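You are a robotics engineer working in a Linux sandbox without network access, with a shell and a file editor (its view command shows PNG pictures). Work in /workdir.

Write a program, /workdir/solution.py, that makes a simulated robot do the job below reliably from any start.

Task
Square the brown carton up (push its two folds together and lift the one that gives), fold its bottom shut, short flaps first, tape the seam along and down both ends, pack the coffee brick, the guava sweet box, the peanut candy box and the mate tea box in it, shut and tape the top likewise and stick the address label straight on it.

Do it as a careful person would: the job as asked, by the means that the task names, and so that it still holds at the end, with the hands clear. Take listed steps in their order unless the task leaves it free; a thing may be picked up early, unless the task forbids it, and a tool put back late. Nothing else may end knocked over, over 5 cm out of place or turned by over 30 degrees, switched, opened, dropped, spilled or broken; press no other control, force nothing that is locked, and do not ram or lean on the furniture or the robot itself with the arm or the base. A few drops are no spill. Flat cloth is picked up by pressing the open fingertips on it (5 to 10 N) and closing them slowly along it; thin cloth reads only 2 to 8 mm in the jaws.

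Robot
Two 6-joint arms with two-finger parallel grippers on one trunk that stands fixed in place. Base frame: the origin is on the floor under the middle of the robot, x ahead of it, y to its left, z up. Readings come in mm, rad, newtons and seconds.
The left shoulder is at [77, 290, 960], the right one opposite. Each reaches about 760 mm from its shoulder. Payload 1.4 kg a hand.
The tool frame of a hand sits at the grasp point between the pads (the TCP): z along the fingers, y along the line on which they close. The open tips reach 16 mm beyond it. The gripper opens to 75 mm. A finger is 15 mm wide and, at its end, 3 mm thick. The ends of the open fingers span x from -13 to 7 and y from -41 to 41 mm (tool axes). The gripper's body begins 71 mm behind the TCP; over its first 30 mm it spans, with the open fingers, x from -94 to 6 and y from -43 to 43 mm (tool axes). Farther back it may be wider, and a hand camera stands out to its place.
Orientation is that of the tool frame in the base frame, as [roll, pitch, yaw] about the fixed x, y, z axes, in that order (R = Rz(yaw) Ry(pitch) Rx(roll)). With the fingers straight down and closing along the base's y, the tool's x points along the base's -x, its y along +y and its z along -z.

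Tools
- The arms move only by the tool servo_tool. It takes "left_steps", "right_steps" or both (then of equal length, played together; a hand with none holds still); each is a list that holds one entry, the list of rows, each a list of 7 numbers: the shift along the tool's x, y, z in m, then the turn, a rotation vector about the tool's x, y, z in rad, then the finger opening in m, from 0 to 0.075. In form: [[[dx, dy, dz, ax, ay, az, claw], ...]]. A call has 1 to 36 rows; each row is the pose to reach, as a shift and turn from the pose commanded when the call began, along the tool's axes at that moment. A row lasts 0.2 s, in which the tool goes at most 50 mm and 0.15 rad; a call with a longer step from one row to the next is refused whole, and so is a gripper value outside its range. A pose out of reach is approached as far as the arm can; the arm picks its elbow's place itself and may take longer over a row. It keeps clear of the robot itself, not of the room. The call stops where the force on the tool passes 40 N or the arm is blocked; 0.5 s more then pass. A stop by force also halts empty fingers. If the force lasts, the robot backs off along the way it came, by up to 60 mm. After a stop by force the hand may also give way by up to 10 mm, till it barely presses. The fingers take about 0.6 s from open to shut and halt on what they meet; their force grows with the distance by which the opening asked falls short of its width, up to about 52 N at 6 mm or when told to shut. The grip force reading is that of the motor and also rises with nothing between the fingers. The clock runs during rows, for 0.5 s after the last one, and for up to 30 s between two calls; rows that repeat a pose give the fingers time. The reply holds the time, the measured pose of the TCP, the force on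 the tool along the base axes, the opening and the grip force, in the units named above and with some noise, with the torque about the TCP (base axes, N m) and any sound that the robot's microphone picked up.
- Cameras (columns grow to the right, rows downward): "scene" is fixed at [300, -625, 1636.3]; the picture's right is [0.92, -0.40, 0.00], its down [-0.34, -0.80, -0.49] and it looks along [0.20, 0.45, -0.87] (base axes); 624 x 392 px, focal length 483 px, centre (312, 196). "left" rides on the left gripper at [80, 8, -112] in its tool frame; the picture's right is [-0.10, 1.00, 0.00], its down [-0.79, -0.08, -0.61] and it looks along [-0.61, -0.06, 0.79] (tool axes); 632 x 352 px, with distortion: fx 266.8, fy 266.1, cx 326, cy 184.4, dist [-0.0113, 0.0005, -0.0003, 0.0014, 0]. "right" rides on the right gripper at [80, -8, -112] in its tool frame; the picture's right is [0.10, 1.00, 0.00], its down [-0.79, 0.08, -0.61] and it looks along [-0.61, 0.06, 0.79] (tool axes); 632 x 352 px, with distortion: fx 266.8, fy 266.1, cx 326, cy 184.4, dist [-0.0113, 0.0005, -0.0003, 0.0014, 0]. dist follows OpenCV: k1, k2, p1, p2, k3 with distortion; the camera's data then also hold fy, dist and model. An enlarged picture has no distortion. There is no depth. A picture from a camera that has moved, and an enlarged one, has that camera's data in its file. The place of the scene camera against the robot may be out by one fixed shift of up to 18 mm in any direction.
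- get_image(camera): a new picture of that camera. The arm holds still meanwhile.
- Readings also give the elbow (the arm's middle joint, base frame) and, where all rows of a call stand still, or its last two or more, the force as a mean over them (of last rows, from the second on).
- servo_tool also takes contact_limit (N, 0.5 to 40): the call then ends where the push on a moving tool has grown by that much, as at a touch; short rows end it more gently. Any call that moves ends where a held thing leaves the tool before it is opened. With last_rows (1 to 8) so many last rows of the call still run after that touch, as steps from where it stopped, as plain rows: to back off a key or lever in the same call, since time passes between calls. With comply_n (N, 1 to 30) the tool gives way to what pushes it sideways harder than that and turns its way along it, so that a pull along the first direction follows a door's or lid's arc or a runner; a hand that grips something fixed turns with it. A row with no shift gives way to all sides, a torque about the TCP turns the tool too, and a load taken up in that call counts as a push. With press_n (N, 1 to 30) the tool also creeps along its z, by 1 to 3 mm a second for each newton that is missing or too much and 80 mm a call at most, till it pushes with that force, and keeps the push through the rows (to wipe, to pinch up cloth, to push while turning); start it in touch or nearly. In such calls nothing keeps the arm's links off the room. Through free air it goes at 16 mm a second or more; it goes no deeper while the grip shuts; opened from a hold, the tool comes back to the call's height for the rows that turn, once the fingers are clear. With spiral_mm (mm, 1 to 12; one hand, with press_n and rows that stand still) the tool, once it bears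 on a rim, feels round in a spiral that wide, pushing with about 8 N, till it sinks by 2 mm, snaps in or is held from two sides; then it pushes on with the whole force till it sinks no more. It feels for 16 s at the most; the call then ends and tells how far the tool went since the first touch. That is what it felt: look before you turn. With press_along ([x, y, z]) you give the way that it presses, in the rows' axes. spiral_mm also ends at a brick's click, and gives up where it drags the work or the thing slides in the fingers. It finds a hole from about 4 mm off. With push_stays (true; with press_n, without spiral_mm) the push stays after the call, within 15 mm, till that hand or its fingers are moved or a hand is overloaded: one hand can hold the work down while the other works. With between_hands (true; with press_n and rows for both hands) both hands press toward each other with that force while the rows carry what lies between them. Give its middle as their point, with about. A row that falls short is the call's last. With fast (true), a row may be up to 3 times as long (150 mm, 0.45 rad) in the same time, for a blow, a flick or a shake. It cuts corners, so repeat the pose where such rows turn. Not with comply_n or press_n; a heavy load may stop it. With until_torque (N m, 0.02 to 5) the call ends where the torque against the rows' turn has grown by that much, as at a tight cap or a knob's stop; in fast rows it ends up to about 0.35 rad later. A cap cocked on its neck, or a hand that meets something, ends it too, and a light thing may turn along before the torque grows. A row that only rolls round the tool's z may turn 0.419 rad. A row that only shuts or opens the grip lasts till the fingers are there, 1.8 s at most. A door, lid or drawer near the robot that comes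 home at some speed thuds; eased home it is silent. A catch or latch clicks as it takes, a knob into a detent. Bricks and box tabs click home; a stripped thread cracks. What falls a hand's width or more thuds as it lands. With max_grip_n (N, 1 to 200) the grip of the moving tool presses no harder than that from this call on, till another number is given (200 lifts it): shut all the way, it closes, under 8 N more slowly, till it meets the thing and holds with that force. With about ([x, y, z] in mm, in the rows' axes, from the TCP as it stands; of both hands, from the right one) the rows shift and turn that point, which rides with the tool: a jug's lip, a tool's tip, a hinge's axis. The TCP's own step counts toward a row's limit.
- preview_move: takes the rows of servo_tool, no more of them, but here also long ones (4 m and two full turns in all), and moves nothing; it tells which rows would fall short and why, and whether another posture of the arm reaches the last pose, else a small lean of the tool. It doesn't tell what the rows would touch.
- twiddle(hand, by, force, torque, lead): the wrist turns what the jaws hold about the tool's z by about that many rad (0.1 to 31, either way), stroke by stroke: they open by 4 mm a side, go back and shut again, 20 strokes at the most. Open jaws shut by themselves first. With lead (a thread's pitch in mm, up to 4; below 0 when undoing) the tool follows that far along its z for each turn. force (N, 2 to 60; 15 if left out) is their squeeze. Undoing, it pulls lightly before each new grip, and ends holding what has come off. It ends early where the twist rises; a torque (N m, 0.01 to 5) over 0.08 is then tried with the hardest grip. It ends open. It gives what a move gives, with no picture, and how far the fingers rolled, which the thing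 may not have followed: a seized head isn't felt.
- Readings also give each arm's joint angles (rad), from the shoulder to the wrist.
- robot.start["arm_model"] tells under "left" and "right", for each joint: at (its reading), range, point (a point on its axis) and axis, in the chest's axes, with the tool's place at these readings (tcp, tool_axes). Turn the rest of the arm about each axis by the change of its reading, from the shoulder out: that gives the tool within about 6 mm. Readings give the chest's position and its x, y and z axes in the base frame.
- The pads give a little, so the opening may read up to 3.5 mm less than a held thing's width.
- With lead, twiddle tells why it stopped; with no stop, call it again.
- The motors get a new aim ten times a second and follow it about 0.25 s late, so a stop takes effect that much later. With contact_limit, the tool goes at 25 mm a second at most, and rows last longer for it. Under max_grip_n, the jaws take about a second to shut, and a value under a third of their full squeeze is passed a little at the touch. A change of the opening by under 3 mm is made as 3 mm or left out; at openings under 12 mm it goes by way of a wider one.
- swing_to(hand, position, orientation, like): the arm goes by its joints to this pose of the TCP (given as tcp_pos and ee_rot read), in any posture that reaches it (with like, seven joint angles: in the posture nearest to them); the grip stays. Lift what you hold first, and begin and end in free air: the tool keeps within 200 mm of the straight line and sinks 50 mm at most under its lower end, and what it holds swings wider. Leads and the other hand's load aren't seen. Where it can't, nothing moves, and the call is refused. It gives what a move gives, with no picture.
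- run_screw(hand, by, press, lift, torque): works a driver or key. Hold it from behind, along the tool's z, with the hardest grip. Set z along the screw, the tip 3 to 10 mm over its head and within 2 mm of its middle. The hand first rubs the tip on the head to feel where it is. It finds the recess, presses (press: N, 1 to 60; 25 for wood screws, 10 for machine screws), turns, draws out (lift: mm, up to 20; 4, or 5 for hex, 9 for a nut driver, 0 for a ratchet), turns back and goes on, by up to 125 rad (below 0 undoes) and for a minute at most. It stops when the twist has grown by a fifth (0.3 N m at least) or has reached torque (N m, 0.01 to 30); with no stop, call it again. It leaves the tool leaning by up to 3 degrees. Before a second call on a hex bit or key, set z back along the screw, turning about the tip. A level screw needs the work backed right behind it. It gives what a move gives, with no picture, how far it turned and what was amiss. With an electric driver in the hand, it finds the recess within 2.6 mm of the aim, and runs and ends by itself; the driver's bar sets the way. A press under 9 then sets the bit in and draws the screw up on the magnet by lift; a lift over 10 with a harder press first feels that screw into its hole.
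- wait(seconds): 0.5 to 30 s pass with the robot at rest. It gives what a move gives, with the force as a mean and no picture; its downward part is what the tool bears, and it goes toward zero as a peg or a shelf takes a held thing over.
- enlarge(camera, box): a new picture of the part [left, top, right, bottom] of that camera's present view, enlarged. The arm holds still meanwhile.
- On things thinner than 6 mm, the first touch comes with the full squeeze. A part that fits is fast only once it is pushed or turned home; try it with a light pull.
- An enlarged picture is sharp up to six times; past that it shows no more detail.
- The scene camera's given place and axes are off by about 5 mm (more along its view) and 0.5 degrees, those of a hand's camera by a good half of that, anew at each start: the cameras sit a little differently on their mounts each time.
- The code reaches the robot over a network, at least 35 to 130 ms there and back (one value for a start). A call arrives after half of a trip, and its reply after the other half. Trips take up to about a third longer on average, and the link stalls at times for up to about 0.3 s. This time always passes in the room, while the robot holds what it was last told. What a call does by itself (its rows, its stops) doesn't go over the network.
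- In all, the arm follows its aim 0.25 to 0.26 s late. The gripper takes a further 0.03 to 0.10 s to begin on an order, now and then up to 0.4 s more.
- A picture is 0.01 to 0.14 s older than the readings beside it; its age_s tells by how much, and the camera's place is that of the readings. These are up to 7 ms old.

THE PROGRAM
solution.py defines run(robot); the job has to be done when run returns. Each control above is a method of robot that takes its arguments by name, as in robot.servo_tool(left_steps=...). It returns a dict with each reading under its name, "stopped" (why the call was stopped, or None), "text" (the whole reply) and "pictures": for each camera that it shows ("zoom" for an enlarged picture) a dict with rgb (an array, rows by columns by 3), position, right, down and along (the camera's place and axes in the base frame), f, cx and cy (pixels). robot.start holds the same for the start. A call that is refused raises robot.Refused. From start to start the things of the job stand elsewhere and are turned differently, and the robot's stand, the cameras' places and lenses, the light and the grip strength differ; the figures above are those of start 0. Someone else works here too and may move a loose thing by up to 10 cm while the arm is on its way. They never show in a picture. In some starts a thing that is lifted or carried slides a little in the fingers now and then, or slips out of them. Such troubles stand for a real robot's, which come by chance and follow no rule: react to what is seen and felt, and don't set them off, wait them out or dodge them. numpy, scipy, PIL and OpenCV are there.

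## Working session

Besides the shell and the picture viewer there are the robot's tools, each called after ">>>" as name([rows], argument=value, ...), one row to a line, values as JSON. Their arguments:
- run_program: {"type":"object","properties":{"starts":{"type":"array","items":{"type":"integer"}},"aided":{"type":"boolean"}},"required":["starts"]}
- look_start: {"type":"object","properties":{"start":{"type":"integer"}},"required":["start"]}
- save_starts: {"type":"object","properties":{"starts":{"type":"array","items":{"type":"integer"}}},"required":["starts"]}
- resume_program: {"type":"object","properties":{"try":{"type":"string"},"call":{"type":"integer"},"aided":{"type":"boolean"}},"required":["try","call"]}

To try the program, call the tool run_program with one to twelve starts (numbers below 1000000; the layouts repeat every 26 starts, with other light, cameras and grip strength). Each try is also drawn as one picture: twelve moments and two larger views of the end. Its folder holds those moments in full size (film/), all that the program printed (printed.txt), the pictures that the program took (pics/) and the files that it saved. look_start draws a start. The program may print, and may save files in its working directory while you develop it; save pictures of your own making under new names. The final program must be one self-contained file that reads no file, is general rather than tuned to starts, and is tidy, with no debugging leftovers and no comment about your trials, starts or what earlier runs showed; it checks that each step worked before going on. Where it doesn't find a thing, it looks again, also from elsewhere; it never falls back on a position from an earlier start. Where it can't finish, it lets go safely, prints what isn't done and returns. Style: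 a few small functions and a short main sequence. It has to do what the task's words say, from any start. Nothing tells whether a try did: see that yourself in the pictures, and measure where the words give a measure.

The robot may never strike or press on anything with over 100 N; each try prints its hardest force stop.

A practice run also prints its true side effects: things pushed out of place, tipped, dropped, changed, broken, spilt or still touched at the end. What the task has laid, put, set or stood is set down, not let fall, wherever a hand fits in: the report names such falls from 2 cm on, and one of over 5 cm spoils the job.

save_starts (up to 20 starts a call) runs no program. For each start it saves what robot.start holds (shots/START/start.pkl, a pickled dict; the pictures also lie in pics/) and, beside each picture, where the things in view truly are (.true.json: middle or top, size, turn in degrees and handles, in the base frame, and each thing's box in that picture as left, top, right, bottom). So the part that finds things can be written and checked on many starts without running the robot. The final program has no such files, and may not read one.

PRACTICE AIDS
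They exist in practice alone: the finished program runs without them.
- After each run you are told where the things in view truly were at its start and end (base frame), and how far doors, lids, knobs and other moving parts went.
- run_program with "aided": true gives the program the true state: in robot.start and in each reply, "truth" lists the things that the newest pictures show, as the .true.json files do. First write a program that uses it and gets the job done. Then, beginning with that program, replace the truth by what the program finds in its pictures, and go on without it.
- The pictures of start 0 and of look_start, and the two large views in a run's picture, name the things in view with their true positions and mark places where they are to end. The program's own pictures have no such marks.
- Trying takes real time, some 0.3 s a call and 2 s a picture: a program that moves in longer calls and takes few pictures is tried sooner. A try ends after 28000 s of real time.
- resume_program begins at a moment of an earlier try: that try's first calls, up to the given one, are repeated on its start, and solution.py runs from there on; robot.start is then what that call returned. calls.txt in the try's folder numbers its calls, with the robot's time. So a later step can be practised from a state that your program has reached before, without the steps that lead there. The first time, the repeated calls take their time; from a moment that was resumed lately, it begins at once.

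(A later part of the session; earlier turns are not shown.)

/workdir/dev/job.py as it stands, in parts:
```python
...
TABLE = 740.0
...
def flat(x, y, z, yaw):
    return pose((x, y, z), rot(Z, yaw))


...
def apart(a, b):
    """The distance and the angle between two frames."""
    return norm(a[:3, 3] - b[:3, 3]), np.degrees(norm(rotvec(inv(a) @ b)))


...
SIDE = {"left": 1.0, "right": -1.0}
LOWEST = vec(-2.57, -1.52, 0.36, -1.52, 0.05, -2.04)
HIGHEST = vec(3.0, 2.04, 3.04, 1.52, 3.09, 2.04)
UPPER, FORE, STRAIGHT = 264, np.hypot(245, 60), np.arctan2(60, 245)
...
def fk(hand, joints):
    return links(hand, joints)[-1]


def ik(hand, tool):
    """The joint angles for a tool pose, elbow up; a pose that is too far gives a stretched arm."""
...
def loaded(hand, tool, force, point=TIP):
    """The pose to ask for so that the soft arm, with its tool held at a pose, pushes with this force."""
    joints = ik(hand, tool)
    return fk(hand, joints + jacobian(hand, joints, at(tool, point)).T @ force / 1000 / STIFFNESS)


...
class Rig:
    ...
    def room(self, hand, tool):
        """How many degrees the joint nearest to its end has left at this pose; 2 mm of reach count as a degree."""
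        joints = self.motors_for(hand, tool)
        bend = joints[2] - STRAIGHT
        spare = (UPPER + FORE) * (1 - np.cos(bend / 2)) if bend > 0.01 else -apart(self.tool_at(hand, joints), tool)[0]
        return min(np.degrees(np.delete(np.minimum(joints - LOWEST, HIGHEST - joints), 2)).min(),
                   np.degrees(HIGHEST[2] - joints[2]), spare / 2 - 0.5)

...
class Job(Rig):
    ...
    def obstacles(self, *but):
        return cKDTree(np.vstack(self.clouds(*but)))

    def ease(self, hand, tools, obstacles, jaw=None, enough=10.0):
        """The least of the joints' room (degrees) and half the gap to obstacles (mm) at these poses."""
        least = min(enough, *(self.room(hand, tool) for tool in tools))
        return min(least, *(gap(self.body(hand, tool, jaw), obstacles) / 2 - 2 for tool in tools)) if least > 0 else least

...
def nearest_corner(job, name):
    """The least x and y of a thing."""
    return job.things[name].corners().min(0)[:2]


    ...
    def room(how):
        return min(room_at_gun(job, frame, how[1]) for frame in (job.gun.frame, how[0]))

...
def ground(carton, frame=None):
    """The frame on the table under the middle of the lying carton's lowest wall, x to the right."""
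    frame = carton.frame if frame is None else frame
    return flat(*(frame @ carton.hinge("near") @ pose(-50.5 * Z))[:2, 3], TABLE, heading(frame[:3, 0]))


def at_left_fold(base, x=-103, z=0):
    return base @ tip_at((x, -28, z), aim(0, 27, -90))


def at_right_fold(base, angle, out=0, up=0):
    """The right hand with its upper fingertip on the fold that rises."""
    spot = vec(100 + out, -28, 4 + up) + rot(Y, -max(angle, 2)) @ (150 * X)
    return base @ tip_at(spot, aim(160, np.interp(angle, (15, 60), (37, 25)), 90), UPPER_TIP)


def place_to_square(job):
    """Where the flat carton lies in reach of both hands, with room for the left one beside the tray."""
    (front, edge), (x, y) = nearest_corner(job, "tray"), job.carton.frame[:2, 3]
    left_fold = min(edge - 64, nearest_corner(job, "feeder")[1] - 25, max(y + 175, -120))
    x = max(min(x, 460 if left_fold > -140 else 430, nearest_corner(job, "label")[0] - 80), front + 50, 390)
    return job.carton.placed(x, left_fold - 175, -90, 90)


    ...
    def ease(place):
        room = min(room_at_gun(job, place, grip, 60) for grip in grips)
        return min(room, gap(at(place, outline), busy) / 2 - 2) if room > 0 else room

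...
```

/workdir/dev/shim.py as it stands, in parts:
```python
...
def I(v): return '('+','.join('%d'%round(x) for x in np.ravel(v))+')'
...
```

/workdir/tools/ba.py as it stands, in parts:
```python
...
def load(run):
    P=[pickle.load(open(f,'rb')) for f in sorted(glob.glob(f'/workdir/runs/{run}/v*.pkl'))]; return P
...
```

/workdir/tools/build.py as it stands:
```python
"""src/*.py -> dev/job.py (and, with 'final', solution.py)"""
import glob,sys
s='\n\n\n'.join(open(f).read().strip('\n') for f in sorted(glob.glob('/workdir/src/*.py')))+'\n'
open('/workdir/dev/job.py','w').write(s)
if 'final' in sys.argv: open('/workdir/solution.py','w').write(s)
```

```bash
cd /workdir && grep -E "square_up" runs/125_start142/log.txt | cut -c1-150; grep -E "meet_folds|open_up" runs/125_start142/trace.txt | cut -c1-190 | sed 's/n0 r-*0 f0 l0//' | head -60
```

```text
[87 t=161] L3 square_up>drag:1390 carton (489,-313,746) y-76 t90 n0 r0 f0 l0 c2 e(-3,0,0) q42
[96 t=177] L4 square_up carton (458,-289,746) y-93 t90 n0 r0 f0 l0 c2 e(-1,1,0) q46
[117 t=212] L5 square_up carton (459,-299,746) y-95 t90 n0 r0 f0 l0 c2 e(-1,0,0) q46
!! reach square_up>open_up:1435 left -1 joint 3 row 6 / 7
!! reach square_up>open_up:1435 left -1 joint 3 row 0 / 1
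!! reach square_up>open_up:1435 left -1 joint 3 row 0 / 2
[139 t=250] L6 square_up carton (455,-293,746) y-92 t90 n0 r0 f0 l0 c2 e(-2,-1,0) q46
[161 t=286] L7 square_up carton (457,-305,746) y-94 t90 n0 r0 f0 l0 c2 e(-1,0,0) q46
!! reach square_up>open_up:1435 left -1 joint 3 row 5 / 6
  # 172 square_up>open_up:1435 stopped in row 5 (left hand): the force on the tool passed its limit at 44 N (the readings are from after the stop); th
!! reach square_up>open_up:1435 left -1 joint 3 row 4 / 5
!! reach square_up>open_up:1435 left -1 joint 3 row 0 / 2
[186 t=326] L8 square_up carton (457,-316,746) y-93 t90 n0 r0 f0 l0 c2 e(-1,-1,0) q46
[189 t=332] L9 square_up>drag:1390 carton (457,-316,746) y-93 t90 n0 r0 f0 l0 c2 e(-1,0,0) q43
[198 t=343] L10 square_up carton (461,-294,746) y-89 t90 n0 r0 f0 l0 c2 e(-2,1,0) q46
[226 t=398] L11 square_up carton (461,-264,818) y-88 t90 n0 r0 f0 l0 c81 e(-1,1,0) q43
97 t182 meet_folds:1404 |l (437,-97,765) e(-1,1,0) F(-3,2,0) w0  
98 t186 meet_folds:1405 |r (417,-489,763) e(-2,-1,1) F(-2,2,1) w10  
99 t188 meet_folds:1410 |l (439,-98,743) e(1,1,3) F(-4,6,9) w0 |r (419,-487,743) e(0,-2,2) F(-2,-2,8) w10  
100 t189 meet_folds:1410 |l (429,-98,731) e(-8,21,-9) F(5,15,30) w0 |r (421,-480,744) e(2,-12,2) F(-2,-11,10) w10  
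101 t190 meet_folds:1414 |l (434,-102,743) e(-3,17,10) F(4,17,34) w0  
104 t194 meet_folds:1416 |l (438,-125,752) e(2,-1,2) F(-2,2,0) w0 |r (414,-453,761) e(-2,2,0) F(1,-3,-1) w10   *carton (460,-295,749) y-93 t92  c2
105 t196 open_up:1435 |l (437,-159,775) e(0,0,-1) F(1,0,0) w0 |r (409,-396,790) e(-2,2,0) F(2,-2,0) w10   *carton (459,-299,746) y-95 t90  c2
106 t197 open_up:1435 |l (437,-159,775) e(0,0,-1) F(1,-1,0) w0 |r (410,-395,800) e(-1,2,1) F(1,-2,-1) w10  
107 t198 open_up:1435 |l (433,-139,759) e(-4,4,-5) F(2,-2,-1) w0 |r (412,-410,797) e(-1,-1,-3) F(2,-1,0) w10  
108 t199 open_up:1435 |l (438,-129,759) e(1,0,5) F(-2,3,1) w0 |r (415,-413,813) e(0,-1,-3) F(2,-2,-1) w10  
118 t217 meet_folds:1404 |l (420,-91,743) e(-27,16,-22) F(1,2,8) w0  
119 t222 meet_folds:1405 |r (407,-495,763) e(-4,1,1) F(-2,2,1) w8  
120 t223 meet_folds:1407 |l (428,-96,750) e(-19,12,-15) F(1,-1,-1) w0  
121 t224 meet_folds:1407 |l (428,-91,748) e(-19,17,-17) F(-1,1,0) w0  
122 t225 meet_folds:1407 |r (411,-498,760) e(-1,-1,-2) F(-2,1,1) w8  
123 t227 meet_folds:1410 |l (423,-95,741) e(-23,13,1) F(3,6,19) w0 |r (413,-496,743) e(1,-3,1) F(-1,-4,7) w8  
124 t228 meet_folds:1410 |l (419,-98,740) e(-26,30,0) F(3,14,24) w0 |r (418,-485,743) e(4,-8,2) F(-2,-4,6) w8  
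125 t229 meet_folds:1414 |l (420,-98,742) e(-25,30,0) F(3,11,19) w0  
126 t231 meet_folds:1416 |l (427,-123,757) e(5,-2,8) F(-1,1,1) w0 |r (414,-455,761) e(0,3,1) F(0,1,0) w8   *carton (460,-294,746) y-96 t90  c2
127 t233 open_up:1435 |l (413,-148,759) e(-9,9,-15) F(-2,1,1) w0 |r (409,-398,791) e(1,2,1) F(1,-3,-1) w8   *carton (458,-301,746) y-92 t90  c2
128 t234 open_up:1435 |l (413,-149,759) e(-8,8,-15) F(-3,3,1) w0 |r (410,-397,799) e(2,2,0) F(1,-2,-1) w8  
129 t235 open_up:1435 |l (414,-134,754) e(-8,7,-8) F(0,-2,1) w0 |r (412,-412,797) e(2,-1,-3) F(1,-1,-1) w8   *carton (457,-296,746) y-92 t90  c2
130 t236 open_up:1435 |l (418,-125,753) e(-4,2,1) F(3,-3,1) w0 |r (416,-415,814) e(4,0,-2) F(1,-2,-1) w8  
140 t254 meet_folds:1404 |l (434,-99,765) e(-1,3,0) F(-3,2,0) w0  
141 t259 meet_folds:1405 |r (416,-492,763) e(-1,0,1) F(-2,2,1) w10  
142 t260 meet_folds:1407 |l (437,-102,764) e(2,0,-1) F(-3,1,1) w0  
143 t262 meet_folds:1410 |l (437,-104,743) e(2,-1,3) F(-4,5,9) w0 |r (416,-490,743) e(0,-2,2) F(-2,-2,5) w10  
144 t263 meet_folds:1410 |l (424,-104,731) e(-10,19,-9) F(8,14,32) w0 |r (418,-485,743) e(1,-12,2) F(-1,-11,10) w10  
145 t264 meet_folds:1414 |l (432,-109,743) e(-2,14,11) F(6,18,36) w0  
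148 t268 meet_folds:1416 |l (438,-132,753) e(3,-2,3) F(-1,2,0) w0 |r (412,-457,761) e(-1,2,0) F(1,-2,0) w10   *carton (458,-301,749) y-93 t92  c2
149 t270 open_up:1435 |l (433,-164,769) e(-2,1,-8) F(2,-2,-2) w0 |r (406,-399,792) e(-3,2,1) F(2,-1,-1) w10   *carton (458,-305,746) y-94 t90  c2
150 t271 open_up:1435 |l (433,-164,770) e(-2,0,-7) F(2,-1,-1) w0 |r (407,-399,801) e(-2,2,1) F(2,-2,0) w10  
151 t272 open_up:1435 |l (435,-147,762) e(-1,1,-2) F(1,0,0) w0 |r (409,-414,799) e(-2,-1,-2) F(0,1,-1) w10  
152 t272 open_up:1435 |l (433,-133,751) e(-2,2,-3) F(2,-2,-2) w0 |r (413,-417,815) e(0,-1,-1) F(1,-2,-1) w10  
162 t291 meet_folds:1404 |l (412,-93,743) e(-29,21,-22) F(0,2,7) w0  
163 t296 meet_folds:1405 |r (413,-504,763) e(-1,0,1) F(-2,2,1) w10  
164 t297 meet_folds:1407 |l (403,-90,732) e(-38,24,-33) F(7,6,30) w0  
165 t298 meet_folds:1407 |l (409,-97,743) e(-32,17,-22) F(2,3,11) w0  
168 t302 meet_folds:1410 |l (406,-98,740) e(-35,17,0) F(0,10,27) w0 |r (415,-499,743) e(1,1,2) F(-4,-1,5) w10  
169 t303 meet_folds:1410 |l (403,-98,737) e(-37,37,-3) F(4,15,32) w0 |r (416,-494,744) e(1,-10,2) F(-2,-10,8) w10  
170 t304 meet_folds:1414 |l (402,-98,733) e(-38,37,-5) F(6,16,32) w0  
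171 t306 meet_folds:1416 |l (404,-101,743) e(-3,20,3) F(6,14,23) w0 |r (413,-467,763) e(0,0,3) F(1,-2,-1) w10  
172 t308 open_up:1435 |l (408,-119,744) e(0,38,-20) F(2,5,11) w0 |r (409,-441,776) e(1,-30,-14) F(-2,3,1) w10   *mate (505,-1,761) y-94 t0
175 t311 open_up:1435 |l (402,-134,744) e(-6,24,-20) F(9,15,19) w0 |r (407,-408,801) e(-1,2,1) F(2,-2,-1) w10   *mate (500,8,744) y-88 t0
176 t312 open_up:1435 |l (403,-131,742) e(-5,10,-10) F(8,8,20) w0 |r (410,-423,799) e(0,0,-1) F(2,-2,-1) w10  
177 t313 open_up:1435 |l (407,-129,743) e(-1,-2,0) F(6,1,11) w0 |r (412,-427,815) e(0,-1,-1) F(2,-1,-2) w10  
199 t348 meet_folds:1404 |l (428,-104,766) e(0,1,1) F(-3,2,0) w0  
200 t353 meet_folds:1405 |r (433,-496,762) e(-3,0,-1) F(-3,2,0) w10  
201 t354 meet_folds:1410 |l (429,-105,742) e(1,1,2) F(-2,3,6) w0 |r (435,-493,743) e(-1,-1,2) F(2,-6,10) w10  
202 t356 meet_folds:1410 |l (422,-110,743) e(-6,16,3) F(-3,11,10) w0 |r (436,-487,743) e(1,-11,2) F(0,-10,8) w10  
203 t357 meet_folds:1414 |l (427,-121,745) e(-1,5,1) F(1,1,2) w0  
204 t358 meet_folds:1414 |r (437,-477,747) e(2,-1,2) F(0,-1,0) w10  
205 t360 meet_folds:1416 |l (433,-130,750) e(1,15,-4) F(-3,11,0) w0 |r (432,-466,754) e(1,-15,-10) F(1,-10,-2) w10   *carton (467,-298,749) y-91 t89  c2
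206 t361 open_up:1435 |l (440,-131,748) e(3,53,-34) F(0,22,1) w0 |r (424,-454,759) e(1,-45,-32) F(-2,-23,0) w11   *carton (465,-293,750) y-95 t90  c4
207 t362 open_up:1435 |l (441,-131,747) e(4,53,-35) F(0,23,-1) w0 |r (425,-454,767) e(1,-45,-33) F(-2,-21,1) w11  
208 t363 open_up:1435 |l (442,-128,746) e(7,38,-23) F(-1,15,2) w0 |r (428,-455,778) e(2,-34,-23) F(0,-14,0) w10   *carton (468,-292,759) y-94 t90  c12
209 t364 open_up:1435 |l (442,-127,745) e(9,24,-13) F(-1,10,3) w0 |r (429,-448,802) e(2,-24,-14) F(1,-11,1) w10   *carton (469,-289,771) y-94 t90  c22
210 t366 open_up:1435 |l (443,-125,744) e(11,17,-8) F(5,6,7) w0 |r (431,-431,833) e(3,-20,-11) F(2,-9,2) w10   *carton (471,-280,787) y-93 t90  c36
211 t367 open_up:1435 |l (442,-125,744) e(11,13,-5) F(0,8,4) w0 |r (432,-405,860) e(3,-17,-6) F(1,-8,4) w10   *carton (471,-268,802) y-93 t90  c50
212 t369 open_up:1435 |l (443,-125,744) e(12,11,-4) F(3,6,6) w0 |r (433,-373,880) e(4,-14,-1) F(2,-9,12) w10   *carton (471,-251,812) y-93 t90  c66
```

```bash
cd /workdir && cat src/a_geometry.py | sed -n 1,200p | grep -n -A8 "def aim\|def best\|def near_to\|def tip_at" ; grep -n -A14 "def ease" src/h_job.py; python3 - <<'E'
import sys; sys.path.insert(0,'dev')
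from job import *
for x,y,yaw in [(458,-214,-93),(459,-224,-95),(461,-219,-89),(461,-219,-85),(430,-219,-93),(430,-260,-93),(430,-260,-88),(460,-170,-93),(390,-280,-93)]:
    base=flat(x,y,TABLE,yaw)
    for z in (0,25):
        t=at_left_fold(base,-115,z)
        q=ik('left',t)
        t2=loaded('left',at_left_fold(base,-100,0),24*base[:3,0]-4*Z)
        print(x,y,yaw,z,np.round(np.degrees(q)),np.round(apart(fk('left',q),t),1), np.round(np.degrees(ik('left',t2))))
print(np.degrees(LOWEST),np.degrees(HIGHEST),np.degrees(STRAIGHT))
E
sed -n '100p;118p;121p' runs/125_start142/calls.txt | cut -c1-400
```

```text
94:def near_to(frame, other, distance, angle):
95-    return all(np.less(apart(frame, other), (distance, angle)))
96-
97-
98:def aim(toward, tilt=0.0, roll=0.0):
99-    """Fingers down, then tilted so that they point toward a heading, and rolled about themselves."""
100-    return rot(Z, toward) @ rot(Y, -tilt) @ DOWN @ rot(Z, roll)
101-
102-
103:def tip_at(place, turn, tip=TIP):
104-    return pose(np.asarray(place, float) - turn[:3, :3] @ tip, turn)
105-
106-
107-def prism(outline, zs):
108-    """A convex solid, as two rings of corners."""
109-    return np.array([[(x, y, z) for x, y in outline] for z in zs], float)
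110-
111-
63:    def ease(self, hand, tools, obstacles, jaw=None, enough=10.0):
64-        """The least of the joints' room (degrees) and half the gap to obstacles (mm) at these poses."""
65-        least = min(enough, *(self.room(hand, tool) for tool in tools))
66-        return min(least, *(gap(self.body(hand, tool, jaw), obstacles) / 2 - 2 for tool in tools)) if least > 0 else least
67-
68-    def raised(self, hand, tool, by):
69-        return self.leant(hand, pose(by * Z) @ tool)
70-
71-    def route(self, hand, tool, jaw):
72-        """The stops of a way to a pose that is clear of things; only near its ends may it be as tight as they are."""
73-        clouds, widest, start = self.clouds(hand), max(self.jaw[hand], jaw or 0), self.goal[hand]
74-        obstacles, owners = cKDTree(np.vstack(clouds)), np.repeat(range(len(clouds) + 1), [*map(len, clouds), 1])
75-        ample = 34 if hand in self.held else 22
76-
77-        def gaps(place, opening):
458 -214 -93 0 [37. 70. 51. 43. 68. 37.] [0. 0.] [40. 73. 44. 34. 58. 43.]
458 -214 -93 25 [37. 68. 50. 47. 68. 37.] [0. 0.] [40. 73. 44. 34. 58. 43.]
459 -224 -95 0 [37. 76. 39. 50. 67. 35.] [0. 0.] [40. 80. 30. 43. 58. 42.]
459 -224 -95 25 [37. 74. 38. 53. 67. 35.] [0. 0.] [40. 80. 30. 43. 58. 42.]
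461 -219 -89 0 [38. 68. 56. 38. 69. 42.] [0. 0.] [41. 70. 50. 28. 61. 49.]
461 -219 -89 25 [38. 65. 55. 42. 69. 42.] [0. 0.] [41. 70. 50. 28. 61. 49.]
461 -219 -85 0 [39. 64. 64. 33. 71. 47.] [0. 0.] [41. 67. 57. 21. 63. 53.]
461 -219 -85 25 [39. 61. 63. 36. 71. 47.] [0. 0.] [41. 67. 57. 21. 63. 53.]
430 -219 -93 0 [39. 64. 63. 36. 68. 39.] [0. 0.] [42. 67. 57. 26. 60. 46.]
430 -219 -93 25 [39. 62. 62. 39. 68. 39.] [0. 0.] [42. 67. 57. 26. 60. 46.]
430 -260 -93 0 [43. 72. 47. 43. 69. 43.] [0. 0.] [45. 76. 38. 34. 61. 49.]
430 -260 -93 25 [43. 70. 46. 46. 69. 43.] [0. 0.] [45. 76. 38. 34. 61. 49.]
430 -260 -88 0 [44. 67. 58. 35. 72. 49.] [0. 0.] [46. 70. 50. 24. 65. 55.]
430 -260 -88 25 [44. 65. 57. 39. 72. 49.] [0. 0.] [46. 70. 50. 24. 65. 55.]
460 -170 -93 0 [33. 64. 63. 38. 67. 33.] [0. 0.] [36. 66. 59. 29. 57. 39.]
460 -170 -93 25 [33. 61. 63. 42. 67. 33.] [0. 0.] [36. 66. 59. 29. 57. 39.]
390 -280 -93 0 [47. 67. 58. 36. 71. 47.] [0. 0.] [50. 70. 50. 25. 64. 54.]
390 -280 -93 25 [47. 65. 57. 39. 71. 47.] [0. 0.] [50. 70. 50. 25. 64. 54.]
[-147.25015335  -87.08958486   20.62648062  -87.08958486    2.86478898
 -116.88339021] [171.88733854 116.88339021 174.17916972  87.08958486 177.0439587
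 116.88339021] 13.76078511179124
100 189.3 s servo_tool
118 217.3 s servo_tool
121 224.1 s servo_tool
```

```bash
cd /workdir && grep -n -B8 -A8 "!! reach" dev/shim.py | head -60; python3 - <<'E'
import sys,pickle; sys.path.insert(0,'dev')
from job import *
import shim
ck=pickle.load(open('runs/125_start142/ck_1.pkl','rb'))
d=ck if isinstance(ck,dict) else ck.__dict__
print(d.keys())
print({h:np.round(np.degrees(v),1) for h,v in d['zero'].items()}, d['base'])
E
grep -E "^(9[6-9]|10[0-4]|11[5-9]|12[0-3]) " runs/125_start142/trace.txt | cut -c1-200
```

```text
96-        r=super().call(name,**a); s.n+=1; s.take(r); s.sounds=getattr(s,'sounds',[])+r.get('heard','').replace(',',' ').split()
97-        for line in r['text'].split('\n'):
98-            if name not in('get_image','enlarge') and line and not re.match(r"(stops so far|heard: (rip|snap)|time_s|left_|right_|chest|(left|right) joints allow)",line): log('  #',s.n,s.where(),line[:170])
99-        return r
100-    def play(s,ways,jaws=None,hold=0,**o):
101-        for h,w in ways.items():
102-            m=[s.room(h,T) for T in w]
103-            if min(m)<(OPT.get('room',3) if DRY else -0.5):
104:                q=s.motors_for(h,w[int(np.argmin(m))]); log('!! reach',s.where(),h,'%.0f'%min(m),'joint',1+np.minimum(q-LOWEST,HIGHEST-q).argmin(),'row',int(np.argmin(m)),'/',len(m))
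105-        if DRY: s.near(ways,jaws or {})
106-        s.sounds=[]
107-        try: return super().play(ways,jaws,hold,**o)
108-        finally:
109-            heard=''.join(w[0] for w in s.sounds)
110-            if not DRY:
111-                t=f'{s.n} t{s.now["time_s"]:.0f} {s.where(1)}'
112-                for h,w in ways.items(): r=s.read(h); t+=f' |{h[0]} {I(at(r,TIP))} e{I(at(r,TIP)-at(w[-1],TIP))} F{I(s.force(h))} w{s.width(h):.0f}'
dict_keys(['n', 'k', 'truth', 'mem', 'now', 'heard', 'zero', 'lead', 'trim', 'base', 'mount', 'table_tone', 'jaw', 'weight', 'sent', 'aimed', 'goal', 'adrift', 'bracket', 'things', 'clutter', 'held', 'carton', 'gun', 'label', 'last_missed', 'sounds', 'points', 'overview', 'gun_home'])
{'left': array([ 0.5, -0.1, -0.3, -4.7,  1.4,  2.4]), 'right': array([ 0. ,  0.1,  0.1, -2.5, -0.6,  3.1])} {'left': array([-21.7,   3.5,   4.1]), 'right': array([-8. , -3.7,  2.4])}
97 t182 meet_folds:1404 |l (437,-97,765) e(-1,1,0) F(-3,2,0) w0  
98 t186 meet_folds:1405 |r (417,-489,763) e(-2,-1,1) F(-2,2,1) w10  
99 t188 meet_folds:1410 |l (439,-98,743) e(1,1,3) F(-4,6,9) w0 |r (419,-487,743) e(0,-2,2) F(-2,-2,8) w10  
100 t189 meet_folds:1410 |l (429,-98,731) e(-8,21,-9) F(5,15,30) w0 |r (421,-480,744) e(2,-12,2) F(-2,-11,10) w10  
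101 t190 meet_folds:1414 |l (434,-102,743) e(-3,17,10) F(4,17,34) w0  
104 t194 meet_folds:1416 |l (438,-125,752) e(2,-1,2) F(-2,2,0) w0 |r (414,-453,761) e(-2,2,0) F(1,-3,-1) w10   *carton (460,-295,749) y-93 t92 n0 r-0 f0 l0 c2
118 t217 meet_folds:1404 |l (420,-91,743) e(-27,16,-22) F(1,2,8) w0  
119 t222 meet_folds:1405 |r (407,-495,763) e(-4,1,1) F(-2,2,1) w8  
120 t223 meet_folds:1407 |l (428,-96,750) e(-19,12,-15) F(1,-1,-1) w0  
121 t224 meet_folds:1407 |l (428,-91,748) e(-19,17,-17) F(-1,1,0) w0  
122 t225 meet_folds:1407 |r (411,-498,760) e(-1,-1,-2) F(-2,1,1) w8  
123 t227 meet_folds:1410 |l (423,-95,741) e(-23,13,1) F(3,6,19) w0 |r (413,-496,743) e(1,-3,1) F(-1,-4,7) w8  
```

```bash
cd /workdir && sed -n 1,200p dev/shim.py | grep -n -A22 "def auto_ck\|def load_ck\|def restore\|def runner" | head -90; cat tools/d.sh
```

```text
179:def runner(robot,steps=None,ck=None,main=None):
180-    g=Dev(robot,ck); t=time.time()
181-    try:
182-        for i in steps if steps is not None else ():
183-            if DRY: log('>>',i)
184-            (aided_ready if i==0 and OPT['truth'] else STEPS[i][1])(g); g.save(str(i))
185-        if main: main(g)
186-    except Exception: log(traceback.format_exc()[-700:])
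187-    log('real %.0f s, sim %.0f s, %d calls'%(time.time()-t,g.now['time_s'],g.n))
188:def auto_ck(robot,pattern):
189-    import glob
190-    def off(f): n=pickle.load(open(f,'rb'))['now']; return sum(norm(vec(*n[h+'_tcp_pos'])-robot.start[h+'_tcp_pos']) for h in SIDE)+abs(n['time_s']-robot.start['time_s'])
191-    return min(glob.glob('/workdir/runs/'+pattern),key=off)
192-Dev.last_missed=np.eye(4)
#!/bin/bash
# d.sh STEPS START... : build, then dry runs on two processors
cd /workdir; python3 tools/build.py; s=$1; shift; echo "$@" | tr ' ' '\n' | xargs -P2 -I{} python3 tools/dry.py $s {}
```

```bash
cd /workdir && cat tools/dry.py; sed -n 20,95p dev/shim.py | cut -c1-200
```

```text
"""Dry run of the job on a robot that does just what it is told: dry.py STEPS(e.g. 0-9) START..."""
import sys,os,pickle,json
sys.path.insert(0,'/workdir/dev')
import shim
from shim import *
class Refused(Exception): pass
def layout(n):
    T={}
    for c in ('scene','left','right'):
        for t in json.load(open(f'/workdir/shots/{n%26}/pics/000_{c}.true.json'))['things']: T[t['name']]=t
    p=f'/workdir/cal/layout{n%26}.pkl'
    if os.path.exists(p): return {('brown carton '+k if 'wall' in k or 'flap' in k else k):t for k,t in pickle.load(open(p,'rb')).items()}
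    mk=lambda name,c,yaw,h:T.setdefault(name,dict(name=name,centre=[c[0],c[1],740+h/2],yaw=yaw,tilt=0,size=[0,0,h]))
    L=T['address label']; mk('label feeder',vec(*L['centre'])+rot(Z,L['yaw']+90)@X*33,L['yaw'],75)
    mk('pantry tray',np.mean([T[k]['centre'] for k in GOODS],0),T['coffee brick']['yaw']-2,12)
    c=mk('brown carton',{5:(410,-250),7:(372,-215)}.get(n%26,(0,0)),{5:-90,7:-103}.get(n%26),4); R=vec(*c['centre'])+rot(Z,c['yaw'])@X*250
    mk('red tape gun',(L['centre'][0]-90,min(R[1],-330)-120) if n%26!=18 else (480,-600),0,58)
    return T
class Mock:
    Refused=Refused
    def __init__(s,n):
        s.start=pickle.load(open(f'/workdir/shots/{n%26}/start.pkl','rb')); s.start['truth']=[dict(t,name=k) for k,t in layout(n).items()]; s.t=0
        s.cmd={h:pose(s.start[h+'_tcp_pos'],Rotation.from_euler('xyz',s.start[h+'_ee_rot']).as_matrix()) for h in SIDE}; s.w={h:75 for h in SIDE}
    def reply(s):
        r=dict(stopped=None,text='',time_s=s.t,pictures={},heard='rip, '*9)
        for h in SIDE: r.update({h+'_tcp_pos':s.cmd[h][:3,3],h+'_ee_rot':Rotation.from_matrix(s.cmd[h][:3,:3]).as_euler('xyz'),h+'_wrist_force':[0,0,0],h+'_joint angles':[0]*7,h+'_grip_width':s.w[h]})
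        return r
    def servo_tool(s,**a):
        for h in SIDE:
            if h+'_steps' in a:
                rows=np.array(a[h+'_steps'][0]); assert len(rows)<=36
                P=[np.eye(4)]+[pose(r[:3]*1000,spun(r[3:6])) for r in rows]
                for p,q in zip(P,P[1:]): d=inv(p)@q; assert norm(d[:3,3])<=50 and norm(rotvec(d))<=.15,'step'
                assert 0<=rows[:,6].min() and rows[:,6].max()<=.075
                s.cmd[h]=s.cmd[h]@P[-1]
                if rows[-1][6]>0 or s.w[h]>50.5 or not G[0].held.get(h): s.w[h]=rows[-1][6]*1000
                if 'max_grip_n' in a:
                    f=sys._getframe()
                    while f and f.f_code.co_name not in('take','pinch'): f=f.f_back
                    s.w[h]=np.mean(f.f_locals.get('widths',3))+4*(f.f_locals.get('squeeze')==12) if f else 0
        s.t+=len(rows)*.2+.6
        return s.reply()
    def swing_to(s,**a): return s.reply()
    def wait(s,seconds): s.t+=seconds; return s.reply()
def quiet(s,*a,**k): s.mem['pics']=s.mem.get('pics',0)+1
if __name__=='__main__':
    shim.DRY.append(1); job.print=lambda *a:log('PRINT',*a); Dev.photo=quiet; job.FRICTION=job.FRICTION*0; job.STIFFNESS=job.STIFFNESS*(1e4 if os.environ.get('SOFT') is None else 1)
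    a,b=map(int,sys.argv[1].split('-'))
    for n in sys.argv[2:]:
        d=f'/tmp/dry{n}'; os.makedirs(d,exist_ok=True); os.chdir(d); open('log.txt','w').close()
        def end(g): log('pics',g.mem.get('pics'))
        runner(Mock(int(n)),range(a,b+1),main=end)
        L=open('log.txt').read().split('\n'); out={}
        for l in L:
            if l.startswith('!!'):
                w=l.split(); key=(w[1],w[2].split(':')[0].split('>')[-1]+'T'*('(travel)' in l)); txt=re.sub(r' row.*|\(travel\)','',' '.join(w[3:])).strip()
                v=min(map(int,re.findall(r'-?\d+',txt)[:1 if w[1]=='reach' else None])); key+=(re.sub(r'-?\d+ ?','',txt),)
                if key not in out or v<out[key][0]: out[key]=(v,f"{key[1]}:{w[2].split(':')[-1]} {txt}".replace('left ','L ').replace('right ','R ').replace('joint ','j'))
            elif re.match(r'PRINT|real|pics|\w*\.?\w*(Error|Trouble|Missed)',l): out[l]=(0,l[:90])
        print('==',n,' | '.join(v[1] for v in out.values()),flush=True)
job.Thing.__setstate__=_set
def I(v): return '('+','.join('%d'%round(x) for x in np.ravel(v))+')'
def corners(xs,ys,zs): return np.array([(x,y,z) for x in xs for y in ys for z in zs],float)
NAMES={'tape gun':'red tape gun','tray':'pantry tray','feeder':'label feeder','label':'address label'}
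def true_state(thing,T):
    """frame (and angles) of a thing by the truth; None if it isn't listed"""
    if thing.name=='carton':
        if 'brown carton' not in T: return None
        c=T['brown carton']; t=c['tilt']; w=T['right wall']['now'] if 'right wall' in T else thing.angles['corner']; flip=thing.other_end>45
        now=lambda k,d:T[k]['now'] if k in T else d
        up=T['front bottom flap']['pivot'][2]>c['centre'][2] if 'front bottom flap' in T else not flip
        pitch=90-(t if up else -t)+(180 if flip else 0)
        R=rot(Z,c['yaw'])@rot(X,pitch); r=np.radians(w); k=-1 if flip else 1
        A=dict(zip(WALLS,('back','right','front','left') if flip else ('front','right','back','left')))
        A={a:now(b+(' top flap' if flip else ' bottom flap'),thing.angles[a]) for a,b in A.items()}; A['corner']=180-w if flip else w
        return pose(vec(*c['centre'])+R@vec(75*np.cos(r),k*(1.75+75*np.sin(r)),0),R),A
    t=T.get(NAMES.get(thing.name,thing.name))
    if t is None: return None
    if thing.name=='tape gun' and t['tilt']>45:
        c=vec(*t['centre']); d=c-t['handles'][0]; f=flat(0,0,TABLE,heading(d)-heading(thing.lie[:3,:3]@(94,17,0)))
        return pose((c-at(f@thing.lie,(0,0,29)))*(1,1,0))@f,None
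    yaw=t['yaw']+(90 if thing.name in('label','feeder') else 0)
    if thing.name=='label' and t['centre'][2]>830 and thing.frame is not None: yaw=thing.yaw()+wrap(yaw-thing.yaw(),180)
    return flat(*t['centre'][:2],t['centre'][2]-t['size'][2]/2,yaw),None
def tell(thing,st=None):
    f,A=st or (thing.frame,getattr(thing,'angles',None))
    return f'{thing.name.split()[0]}{"" if thing.lie[2,2]>.9 else " LIE"+I(thing.lie[2,:3])} {I(f[:3,3])} y{heading(f[:3,0]):.0f} t{np.degrees(np.arccos(np.clip(f[2,2],-1,1))):.0f}'+(' '+' '.join(f'{k
def pack_view(v):
    v=copy(v); v.rgb=cv2.imencode('.png',v.rgb)[1]; v.free=cv2.imencode('.png',v.free)[1]; return v
def unpack_view(v):
    v=copy(v); v.rgb=cv2.imdecode(v.rgb,-1); v.free=cv2.imdecode(v.free,-1); return v
real_fit,real_find,real_best=job.fit,job.find_things,job.best_fit; Q=[]
def dev_best(e,*a):
    r=real_best(e,*a); Q.append((e.name,r[0],r[1])); return r
job.best_fit=dev_best
def errors(t,st):
    per=180 if t.name in GOODS or t.name in('tray','label') else 90 if t.name=='feeder' else 360
    f,A=st; return (t.frame-f)[:3,3],wrap(t.yaw()-heading(f[:3,0]),per),{k:t.angles[k]-A[k] for k in A or {}}
def off_text(t,st):
    if st is None: return ' (no truth)'
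    d,y,A=errors(t,st); tilt=np.degrees(np.arccos(np.clip(st[0][:3,2]@t.frame[:3,2],-1,1)))
    return ' e'+I(d)+f' y{y:.0f}'*int(abs(y)>2.5)+f' TILT{tilt:.0f}'*int(tilt>6+abs(y))+''.join(f' {k[0]}{v:+.0f}' for k,v in A.items() if abs(v)>(3.5 if k=='corner' else 7))
def dev_find(g,V):
    Q.clear(); t=time.time(); ok=real_find(g,V)
    pickle.dump(dict(views=[pack_view(v) for v in V],truth=g.truth,points=g.points),open('survey.pkl','wb'))
    log('found',*[n[:3]+'/'.join('%d'%(100*q) for m,q,_ in Q if m==n)+(off_text(t_,true_state(t_,g.truth)) if g.truth else I(t_.frame[:2,3])) if t_.seen else n+' NO' for n,t_ in g.things.items()],'%.0
    return ok
real_cal=job.calibrate
def dev_cal(g,V): g.points=real_cal(g,V); return g.points
job.find_things,job.calibrate=dev_find,dev_cal
def dev_fit(thing,views,others,*a,**k):
    g=G[0]
    if DRY: return True
    T={k:t for k,t in g.truth.items() if t['n']>=g.n-len(views)+1}; st=true_state(thing,T); g.k+=1; prior=tell(thing)
    if OPT['keep']: pickle.dump(dict(thing=thing,others=others,views=[pack_view(v) for v in views],true=st,truth=T,where=g.where(3),n=g.n,args=(a,k),hands={h:(g.read(h),g.width(h)) for h in SIDE}),ope
    if OPT['truth']:
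        ok=st is not None
        if ok:
            thing.frame=st[0]
            if st[1]: thing.angles.update(st[1])
            thing.seen=copy(thing)
        log(f'[{g.n} t={g.now["time_s"]:.0f}] L{g.k}',g.where(2),tell(thing) if ok else 'NOT SEEN','| was',prior.split(' y')[0].split()[-1])
    else:
        t=time.time(); ok=real_fit(thing,views,others,*a,**k)
        log(f'[{g.n} t={g.now["time_s"]:.0f}] L{g.k}',g.where(2),(tell(thing)+(off_text(thing,st) if g.truth else '')) if ok else 'NOT SEEN '+(tell(thing,st) if st else thing.name),'q%d'%(100*Q[-1][1]
    return ok
job.fit=dev_fit
class Dev(job.Job):
    def __init__(s,robot,ck=None):
        s.n=0; s.k=0; s.truth={}; s.mem={}; G[0]=s
        if ck: s.__dict__.update(pickle.load(open(ck,'rb'))); s.robot=robot; s.now=robot.start
        else: super().__init__(robot)
        s.take(robot.start)
    def take(s,r):
        for t in r.get('truth',[]) or []: s.truth[t['name'].replace('brown carton ','')]=dict(t,n=s.n)
    def call(s,name,**a):
```

```bash
cd /workdir && cat > tools/cks.py <<'E'
import sys,pickle,glob,re; sys.path.insert(0,'/workdir/dev')
import shim
from shim import *
def cks(k=0,first=108):
    out={}
    for f in sorted(glob.glob(f'/workdir/runs/1[0-9][0-9]_start*/ck_{k}.pkl')):
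        r,s=map(int,re.findall(r'(\d+)_start(\d+)',f)[0])
        if r>=first: out[s%26]=f
    for n in sorted(out):
        g=object.__new__(job.Job); g.__dict__.update(pickle.load(open(out[n],'rb'))); yield n,g
E
cd tools && python3 - <<'E'
from cks import *
for n,g in cks():
    place=place_to_square(g); base=ground(g.carton,place); obs=g.obstacles(*SIDE,g.carton,g.gun)
    def rooms(base):
        L=[at_left_fold(base,-115,z) for z in (0,25)]; R=[at_right_fold(base,*how) for how in ((0,20),(45,0),(90,0))]
        return '%3.0f%3.0f%3.0f%3.0f'%(min(g.room('left',t) for t in L),g.room('left',loaded('left',at_left_fold(base),24*base[:3,0]-4*Z)),g.ease('left',L,obs,0),g.ease('right',R,obs,10))
    x,y=base[:2,3]
    print(n,I(base[:2,3]),'front',I(nearest_corner(g,'tray')[0]),*['|'+rooms(flat(x+dx,y,TABLE,yaw)) for dx,yaw in ((0,-90),(0,-95),(0,-85),(-20,-90),(-20,-85),(-40,-90))])
E
```

```text
0 (460,-204) front (345) | 24 20 10 10 | 15 12  3 10 | 32 28 10 -6 | 32 28 10 10 | 40 36 10  6 | 40 36 10 10
1 (426,-106) front (326) | 53 50  3 10 | 43 41  3 10 | 61 55  3 10 | 58 53  3 10 | 64 56  3 10 | 62 54  3 10
2 (426,-192) front (312) | 39 35  8 10 | 30 27  8 10 | 47 42  6 10 | 47 43  8 10 | 55 50  6 10 | 55 50  8 10
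3 (460,-146) front (347) | 27 24  8 10 | 17 15  8 10 | 36 32  8 10 | 36 33  7 10 | 45 41  8 10 | 45 41  7 10
4 (441,-142) front (345) | 44 40  3 10 | 34 32  3 10 | 53 49  3 10 | 52 49  3 10 | 61 57  3 10 | 61 57  3 10
5 (390,-255) front (276) | 30 26  3 10 | 22 19  3 10 | 38 32  3  4 | 38 33  3 10 | 45 39  3  8 | 45 39  3 10
7 (390,-208) front (263) | 44 39  5 10 | 35 32  6 10 | 52 46  5 10 | 51 47  4 10 | 59 54  5 10 | 59 54  4 10
8 (390,-275) front (247) | 25 20  4  8 | 17 13 -0 10 | 32 27  4 -7 | 32 27  4 10 | 39 33  4  1 | 38 33  4 10
9 (438,-229) front (328) | 22 18  3 10 | 13 10  3 10 | 30 25  3  8 | 30 25  3 10 | 37 32  3  9 | 37 33  3 10
10 (390,-182) front (260) | 55 51  3 10 | 46 43 -1 10 | 63 58  3 10 | 63 57  3 10 | 64 57  3 10 | 66 58  3 10
11 (390,-244) front (264) | 40 35  3 10 | 32 28  3 10 | 47 42  3  9 | 47 42  3 10 | 54 49  3 10 | 54 49  3 10
12 (460,-220) front (368) |  5  2  3 10 | -4 -6 -4 10 | 14 10  3 -7 | 13 10  3 10 | 22 17  3  4 | 22 18  3 10
13 (430,-168) front (297) | 38 34  3 10 | 28 26  3 10 | 46 42  3 10 | 46 42  3 10 | 55 50  3 10 | 54 50  3 10
14 (430,-256) front (375) | 23 19  3  9 | 14 11  3 10 | 30 25  3 -8 | 30 26  4 10 | 37 32  6  3 | 37 32  6 10
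15 (423,-167) front (304) | 46 42  3 10 | 37 34  0 10 | 54 50  3 10 | 54 50  3 10 | 63 58  3 10 | 62 55  3 10
16 (426,-220) front (339) | 42 38  3 10 | 34 31  3 10 | 50 45  3  9 | 50 45  3 10 | 57 52  3 10 | 57 52  3 10
17 (441,-82) front (302) | 54 51 -1 10 | 45 43 -1 10 | 63 53 -0 10 | 60 51 -0 10 | 64 54 -0 10 | 62 52 -0 10
18 (439,-222) front (310) | 22 18  3 10 | 13 10 -0 10 | 30 25  3  9 | 30 26  3 10 | 38 33  3  9 | 38 33  3 10
19 (426,-168) front (318) | 47 43  3 10 | 38 35  3 10 | 56 51  3 10 | 56 52  3 10 | 64 59  3 10 | 64 59  3 10
20 (434,-200) front (280) | 32 29  4 10 | 23 21  7 10 | 41 36  4 10 | 40 36  3 10 | 48 44  3 10 | 48 44  3 10
21 (432,-220) front (320) | 25 22 10 10 | 17 14  4 10 | 33 29 10  9 | 33 29 10 10 | 41 36 10 10 | 41 37 10 10
22 (430,-265) front (339) | 18 14  3  9 | 10  7  3 10 | 26 21  3 -0 | 26 21  3  9 | 33 28  3  6 | 33 28  3 10
23 (430,-249) front (355) | 20 16  3  9 | 12  9  3 10 | 28 23  3  0 | 28 23  3 10 | 35 30  6  7 | 35 31  6 10
24 (460,-154) front (389) | 38 35  3 10 | 29 26  3 10 | 47 43  3 10 | 46 43  3 10 | 55 51  4 10 | 55 51  5 10
25 (421,-209) front (315) | 35 31  3 10 | 27 24  3 10 | 43 39  3 10 | 43 39  3 10 | 51 46  3 10 | 51 46  3 10
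```

```bash
cd /workdir && for d in runs/125_start13* runs/125_start148; do echo $d; grep "meet_folds" $d/trace.txt | grep -v "meet_folds:140[457]" | tail -n +2 | cut -c1-190 | sed 's/meet_folds://; s/t90 n0.*l0//' ; done; echo; grep -E "#|PRINT|!!|NOT SEEN" runs/125_start{133,137,142}/log.txt | cut -c14-200
```

```text
runs/125_start131
112 t214 1410 |l (403,5,741) e(0,12,1) F(-1,9,10) w0 |r (387,-362,743) e(-1,-5,1) F(-1,-8,7) w8  
113 t215 1414 |l (402,-2,743) e(-1,5,1) F(-1,1,0) w0  
114 t217 1416 |l (405,-6,745) e(-1,19,-6) F(0,11,0) w0 |r (384,-357,746) e(2,-18,-13) F(1,-11,-2) w8  
runs/125_start133
100 t198 1410 |l (443,-49,740) e(1,6,0) F(-1,4,4) w0 |r (426,-407,742) e(-1,-3,0) F(-1,-6,5) w10  
101 t200 1416 |l (442,-51,741) e(-3,20,-7) F(0,9,4) w0 |r (423,-401,745) e(2,-18,-13) F(-1,-10,-1) w9  
runs/125_start135
99 t191 1410 |l (370,-149,741) e(1,7,1) F(-1,7,6) w0 |r (353,-516,746) e(1,-11,4) F(-3,-11,14) w9  
100 t192 1414 |r (354,-507,749) e(1,-1,3) F(-1,1,1) w9  
101 t194 1416 |l (370,-156,745) e(-4,17,-6) F(-2,11,2) w0 |r (353,-500,755) e(4,-20,-13) F(1,-12,1) w10   *carton (394,-330,746) y-92  c2
runs/125_start137
98 t194 1410 |l (361,-103,740) e(0,11,0) F(-1,9,8) w0 |r (363,-475,745) e(1,-12,3) F(-2,-12,14) w10  
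99 t196 1414 |l (362,-104,741) e(0,10,0) F(3,4,7) w0  
100 t197 1414 |r (361,-462,749) e(-1,2,2) F(0,-1,0) w10  
101 t199 1416 |l (365,-112,746) e(-3,16,-6) F(1,7,0) w0 |r (359,-454,753) e(4,-18,-14) F(0,-11,-1) w11  
runs/125_start139
99 t198 1410 |l (409,-121,741) e(1,6,1) F(-2,5,4) w0 |r (410,-484,744) e(-1,-7,3) F(-2,-10,8) w9  
100 t199 1416 |l (410,-126,743) e(-4,19,-8) F(4,7,4) w0 |r (407,-476,749) e(3,-19,-13) F(0,-10,-2) w9  
runs/125_start148
110 t211 1410 |l (397,-121,740) e(0,8,0) F(0,4,5) w0 |r (418,-492,743) e(2,-14,2) F(-2,-12,13) w9  
111 t212 1414 |r (417,-478,747) e(1,-1,2) F(-1,0,1) w9  
112 t214 1416 |l (399,-124,743) e(-6,22,-8) F(-2,10,0) w0 |r (415,-473,750) e(4,-21,-15) F(1,-10,-1) w8  

t133/log.txt:  # 113 square_up>open_up:1445 stopped in row 3 (left hand): the force on the tool passed its limit at 40 N (the readings are from after the stop); the commanded pose is now 
t133/log.txt:PRINT Once more, as the fingers didn't get hold of the coffee brick.
t133/log.txt:  # 469 <genexpr>>lower:1969 stopped in row 3 (right hand): the force on the tool changed by as much as was asked; the commanded pose now lies on the row's line, as far along
t137/log.txt:  # 307 pack_next>put_in:1993 the right forearm leant on something, up to 8 N
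t137/log.txt:  # 308 pack_next>put_in:1994 the right forearm leant on something, up to 5 N
t137/log.txt:  # 386 <genexpr>>lower:1969 stopped in row 3 (right hand): the force on the tool changed by as much as was asked; the commanded pose now lies on the row's line, as far along
t137/log.txt:  # 388 <genexpr>>lower:1969 stopped in row 3 (right hand): the force on the tool changed by as much as was asked; the commanded pose now lies on the row's line, as far along
t137/log.txt:  # 390 <genexpr>>lower:1969 stopped in row 3 (right hand): the force on the tool changed by as much as was asked; the commanded pose now lies on the row's line, as far along
t137/log.txt:PRINT Once more, as the peanut candy box came down on something.
t137/log.txt:  # 428 <genexpr>>lower:1969 stopped in row 3 (right hand): the force on the tool changed by as much as was asked; the commanded pose now lies on the row's line, as far along
t137/log.txt:  # 430 <genexpr>>lower:1969 stopped in row 3 (right hand): the force on the tool changed by as much as was asked; the commanded pose now lies on the row's line, as far along
t137/log.txt:  # 432 <genexpr>>lower:1969 stopped in row 2 (right hand): the force on the tool changed by as much as was asked; the commanded pose now lies on the row's line, as far along
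t137/log.txt:PRINT Once more, as the peanut candy box came down on something.
t142/log.txt:!! reach open_up>meet_folds:1410 left -3 joint 3 row 3 / 4
t142/log.txt:!! reach open_up>meet_folds:1414 left -3 joint 3 row 0 / 1
t142/log.txt:  # 101 open_up>meet_folds:1414 stopped in row 3 (left hand): the force on the tool passed its limit at 41 N (the readings are from after the stop); the commanded pose is now
t142/log.txt:PRINT Once more, as the fold didn't give.
t142/log.txt:!! reach open_up>meet_folds:1404 left -7 joint 3 row 8 / 9
t142/log.txt:!! reach open_up>meet_folds:1407 left -7 joint 3 row 0 / 1
t142/log.txt:!! reach open_up>meet_folds:1407 left -7 joint 3 row 0 / 1
t142/log.txt:!! reach open_up>meet_folds:1410 left -7 joint 3 row 0 / 5
t142/log.txt:!! reach open_up>meet_folds:1410 left -12 joint 3 row 3 / 4
t142/log.txt:!! reach open_up>meet_folds:1414 left -12 joint 3 row 0 / 1
t142/log.txt:!! reach open_up>meet_folds:1416 left -9 joint 3 row 0 / 5
t142/log.txt:!! reach square_up>open_up:1435 left -1 joint 3 row 6 / 7
t142/log.txt:!! reach square_up>open_up:1435 left -1 joint 3 row 0 / 1
t142/log.txt:!! reach square_up>open_up:1435 left -1 joint 3 row 0 / 2
t142/log.txt:PRINT Once more, as the fold didn't give.
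t142/log.txt:!! reach open_up>meet_folds:1410 left -3 joint 3 row 3 / 4
t142/log.txt:!! reach open_up>meet_folds:1414 left -3 joint 3 row 0 / 1
t142/log.txt:  # 145 open_up>meet_folds:1414 stopped in row 3 (left hand): the force on the tool passed its limit at 46 N (the readings are from after the stop); the commanded pose is now
t142/log.txt:PRINT Once more, as the fold didn't give.
t142/log.txt:!! reach open_up>meet_folds:1404 left -5 joint 3 row 8 / 9
t142/log.txt:!! reach open_up>meet_folds:1407 left -5 joint 3 row 0 / 1
t142/log.txt:!! reach open_up>meet_folds:1407 left -5 joint 3 row 0 / 1
t142/log.txt:  # 165 open_up>meet_folds:1407 stopped in row 2 (left hand): the force on the tool passed its limit at 41 N (the readings are from after the stop); the commanded pose is now
t142/log.txt:!! reach open_up>meet_folds:1410 left -5 joint 3 row 5 / 6
t142/log.txt:!! reach open_up>meet_folds:1410 left -10 joint 3 row 3 / 4
t142/log.txt:!! reach open_up>meet_folds:1414 left -10 joint 3 row 0 / 1
t142/log.txt:!! reach open_up>meet_folds:1416 left -8 joint 3 row 0 / 6
t142/log.txt:!! reach square_up>open_up:1435 left -1 joint 3 row 5 / 6
t142/log.txt:  # 172 square_up>open_up:1435 stopped in row 5 (left hand): the force on the tool passed its limit at 44 N (the readings are from after the stop); the commanded pose is now 
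t142/log.txt:!! reach square_up>open_up:1435 left -1 joint 3 row 4 / 5
t142/log.txt:!! reach square_up>open_up:1435 left -1 joint 3 row 0 / 2
t142/log.txt:PRINT Once more, as the fold didn't give.
t142/log.txt:  # 423 stand_up>pinch:1500 left hand out of reach, approached as far as the arm can: row 4 (row 4: the arm would meet the robot's body; short by 15.0 mm and 0.0 rad)
t142/log.txt:  # 466 <genexpr>>lower:1969 the right forearm leant on something, up to 6 N
t142/log.txt:  # 467 pack_next>put_in:1993 the right forearm leant on something, up to 8 N
t142/log.txt:  # 468 pack_next>put_in:1994 the right forearm leant on something, up to 6 N
t142/log.txt:  # 660 tape stopped in row 4 (right hand): the held thing left the tool; the commanded pose is now the measured one
t142/log.txt:PRINT Once more, as the tape gun slipped out of the fingers.
```

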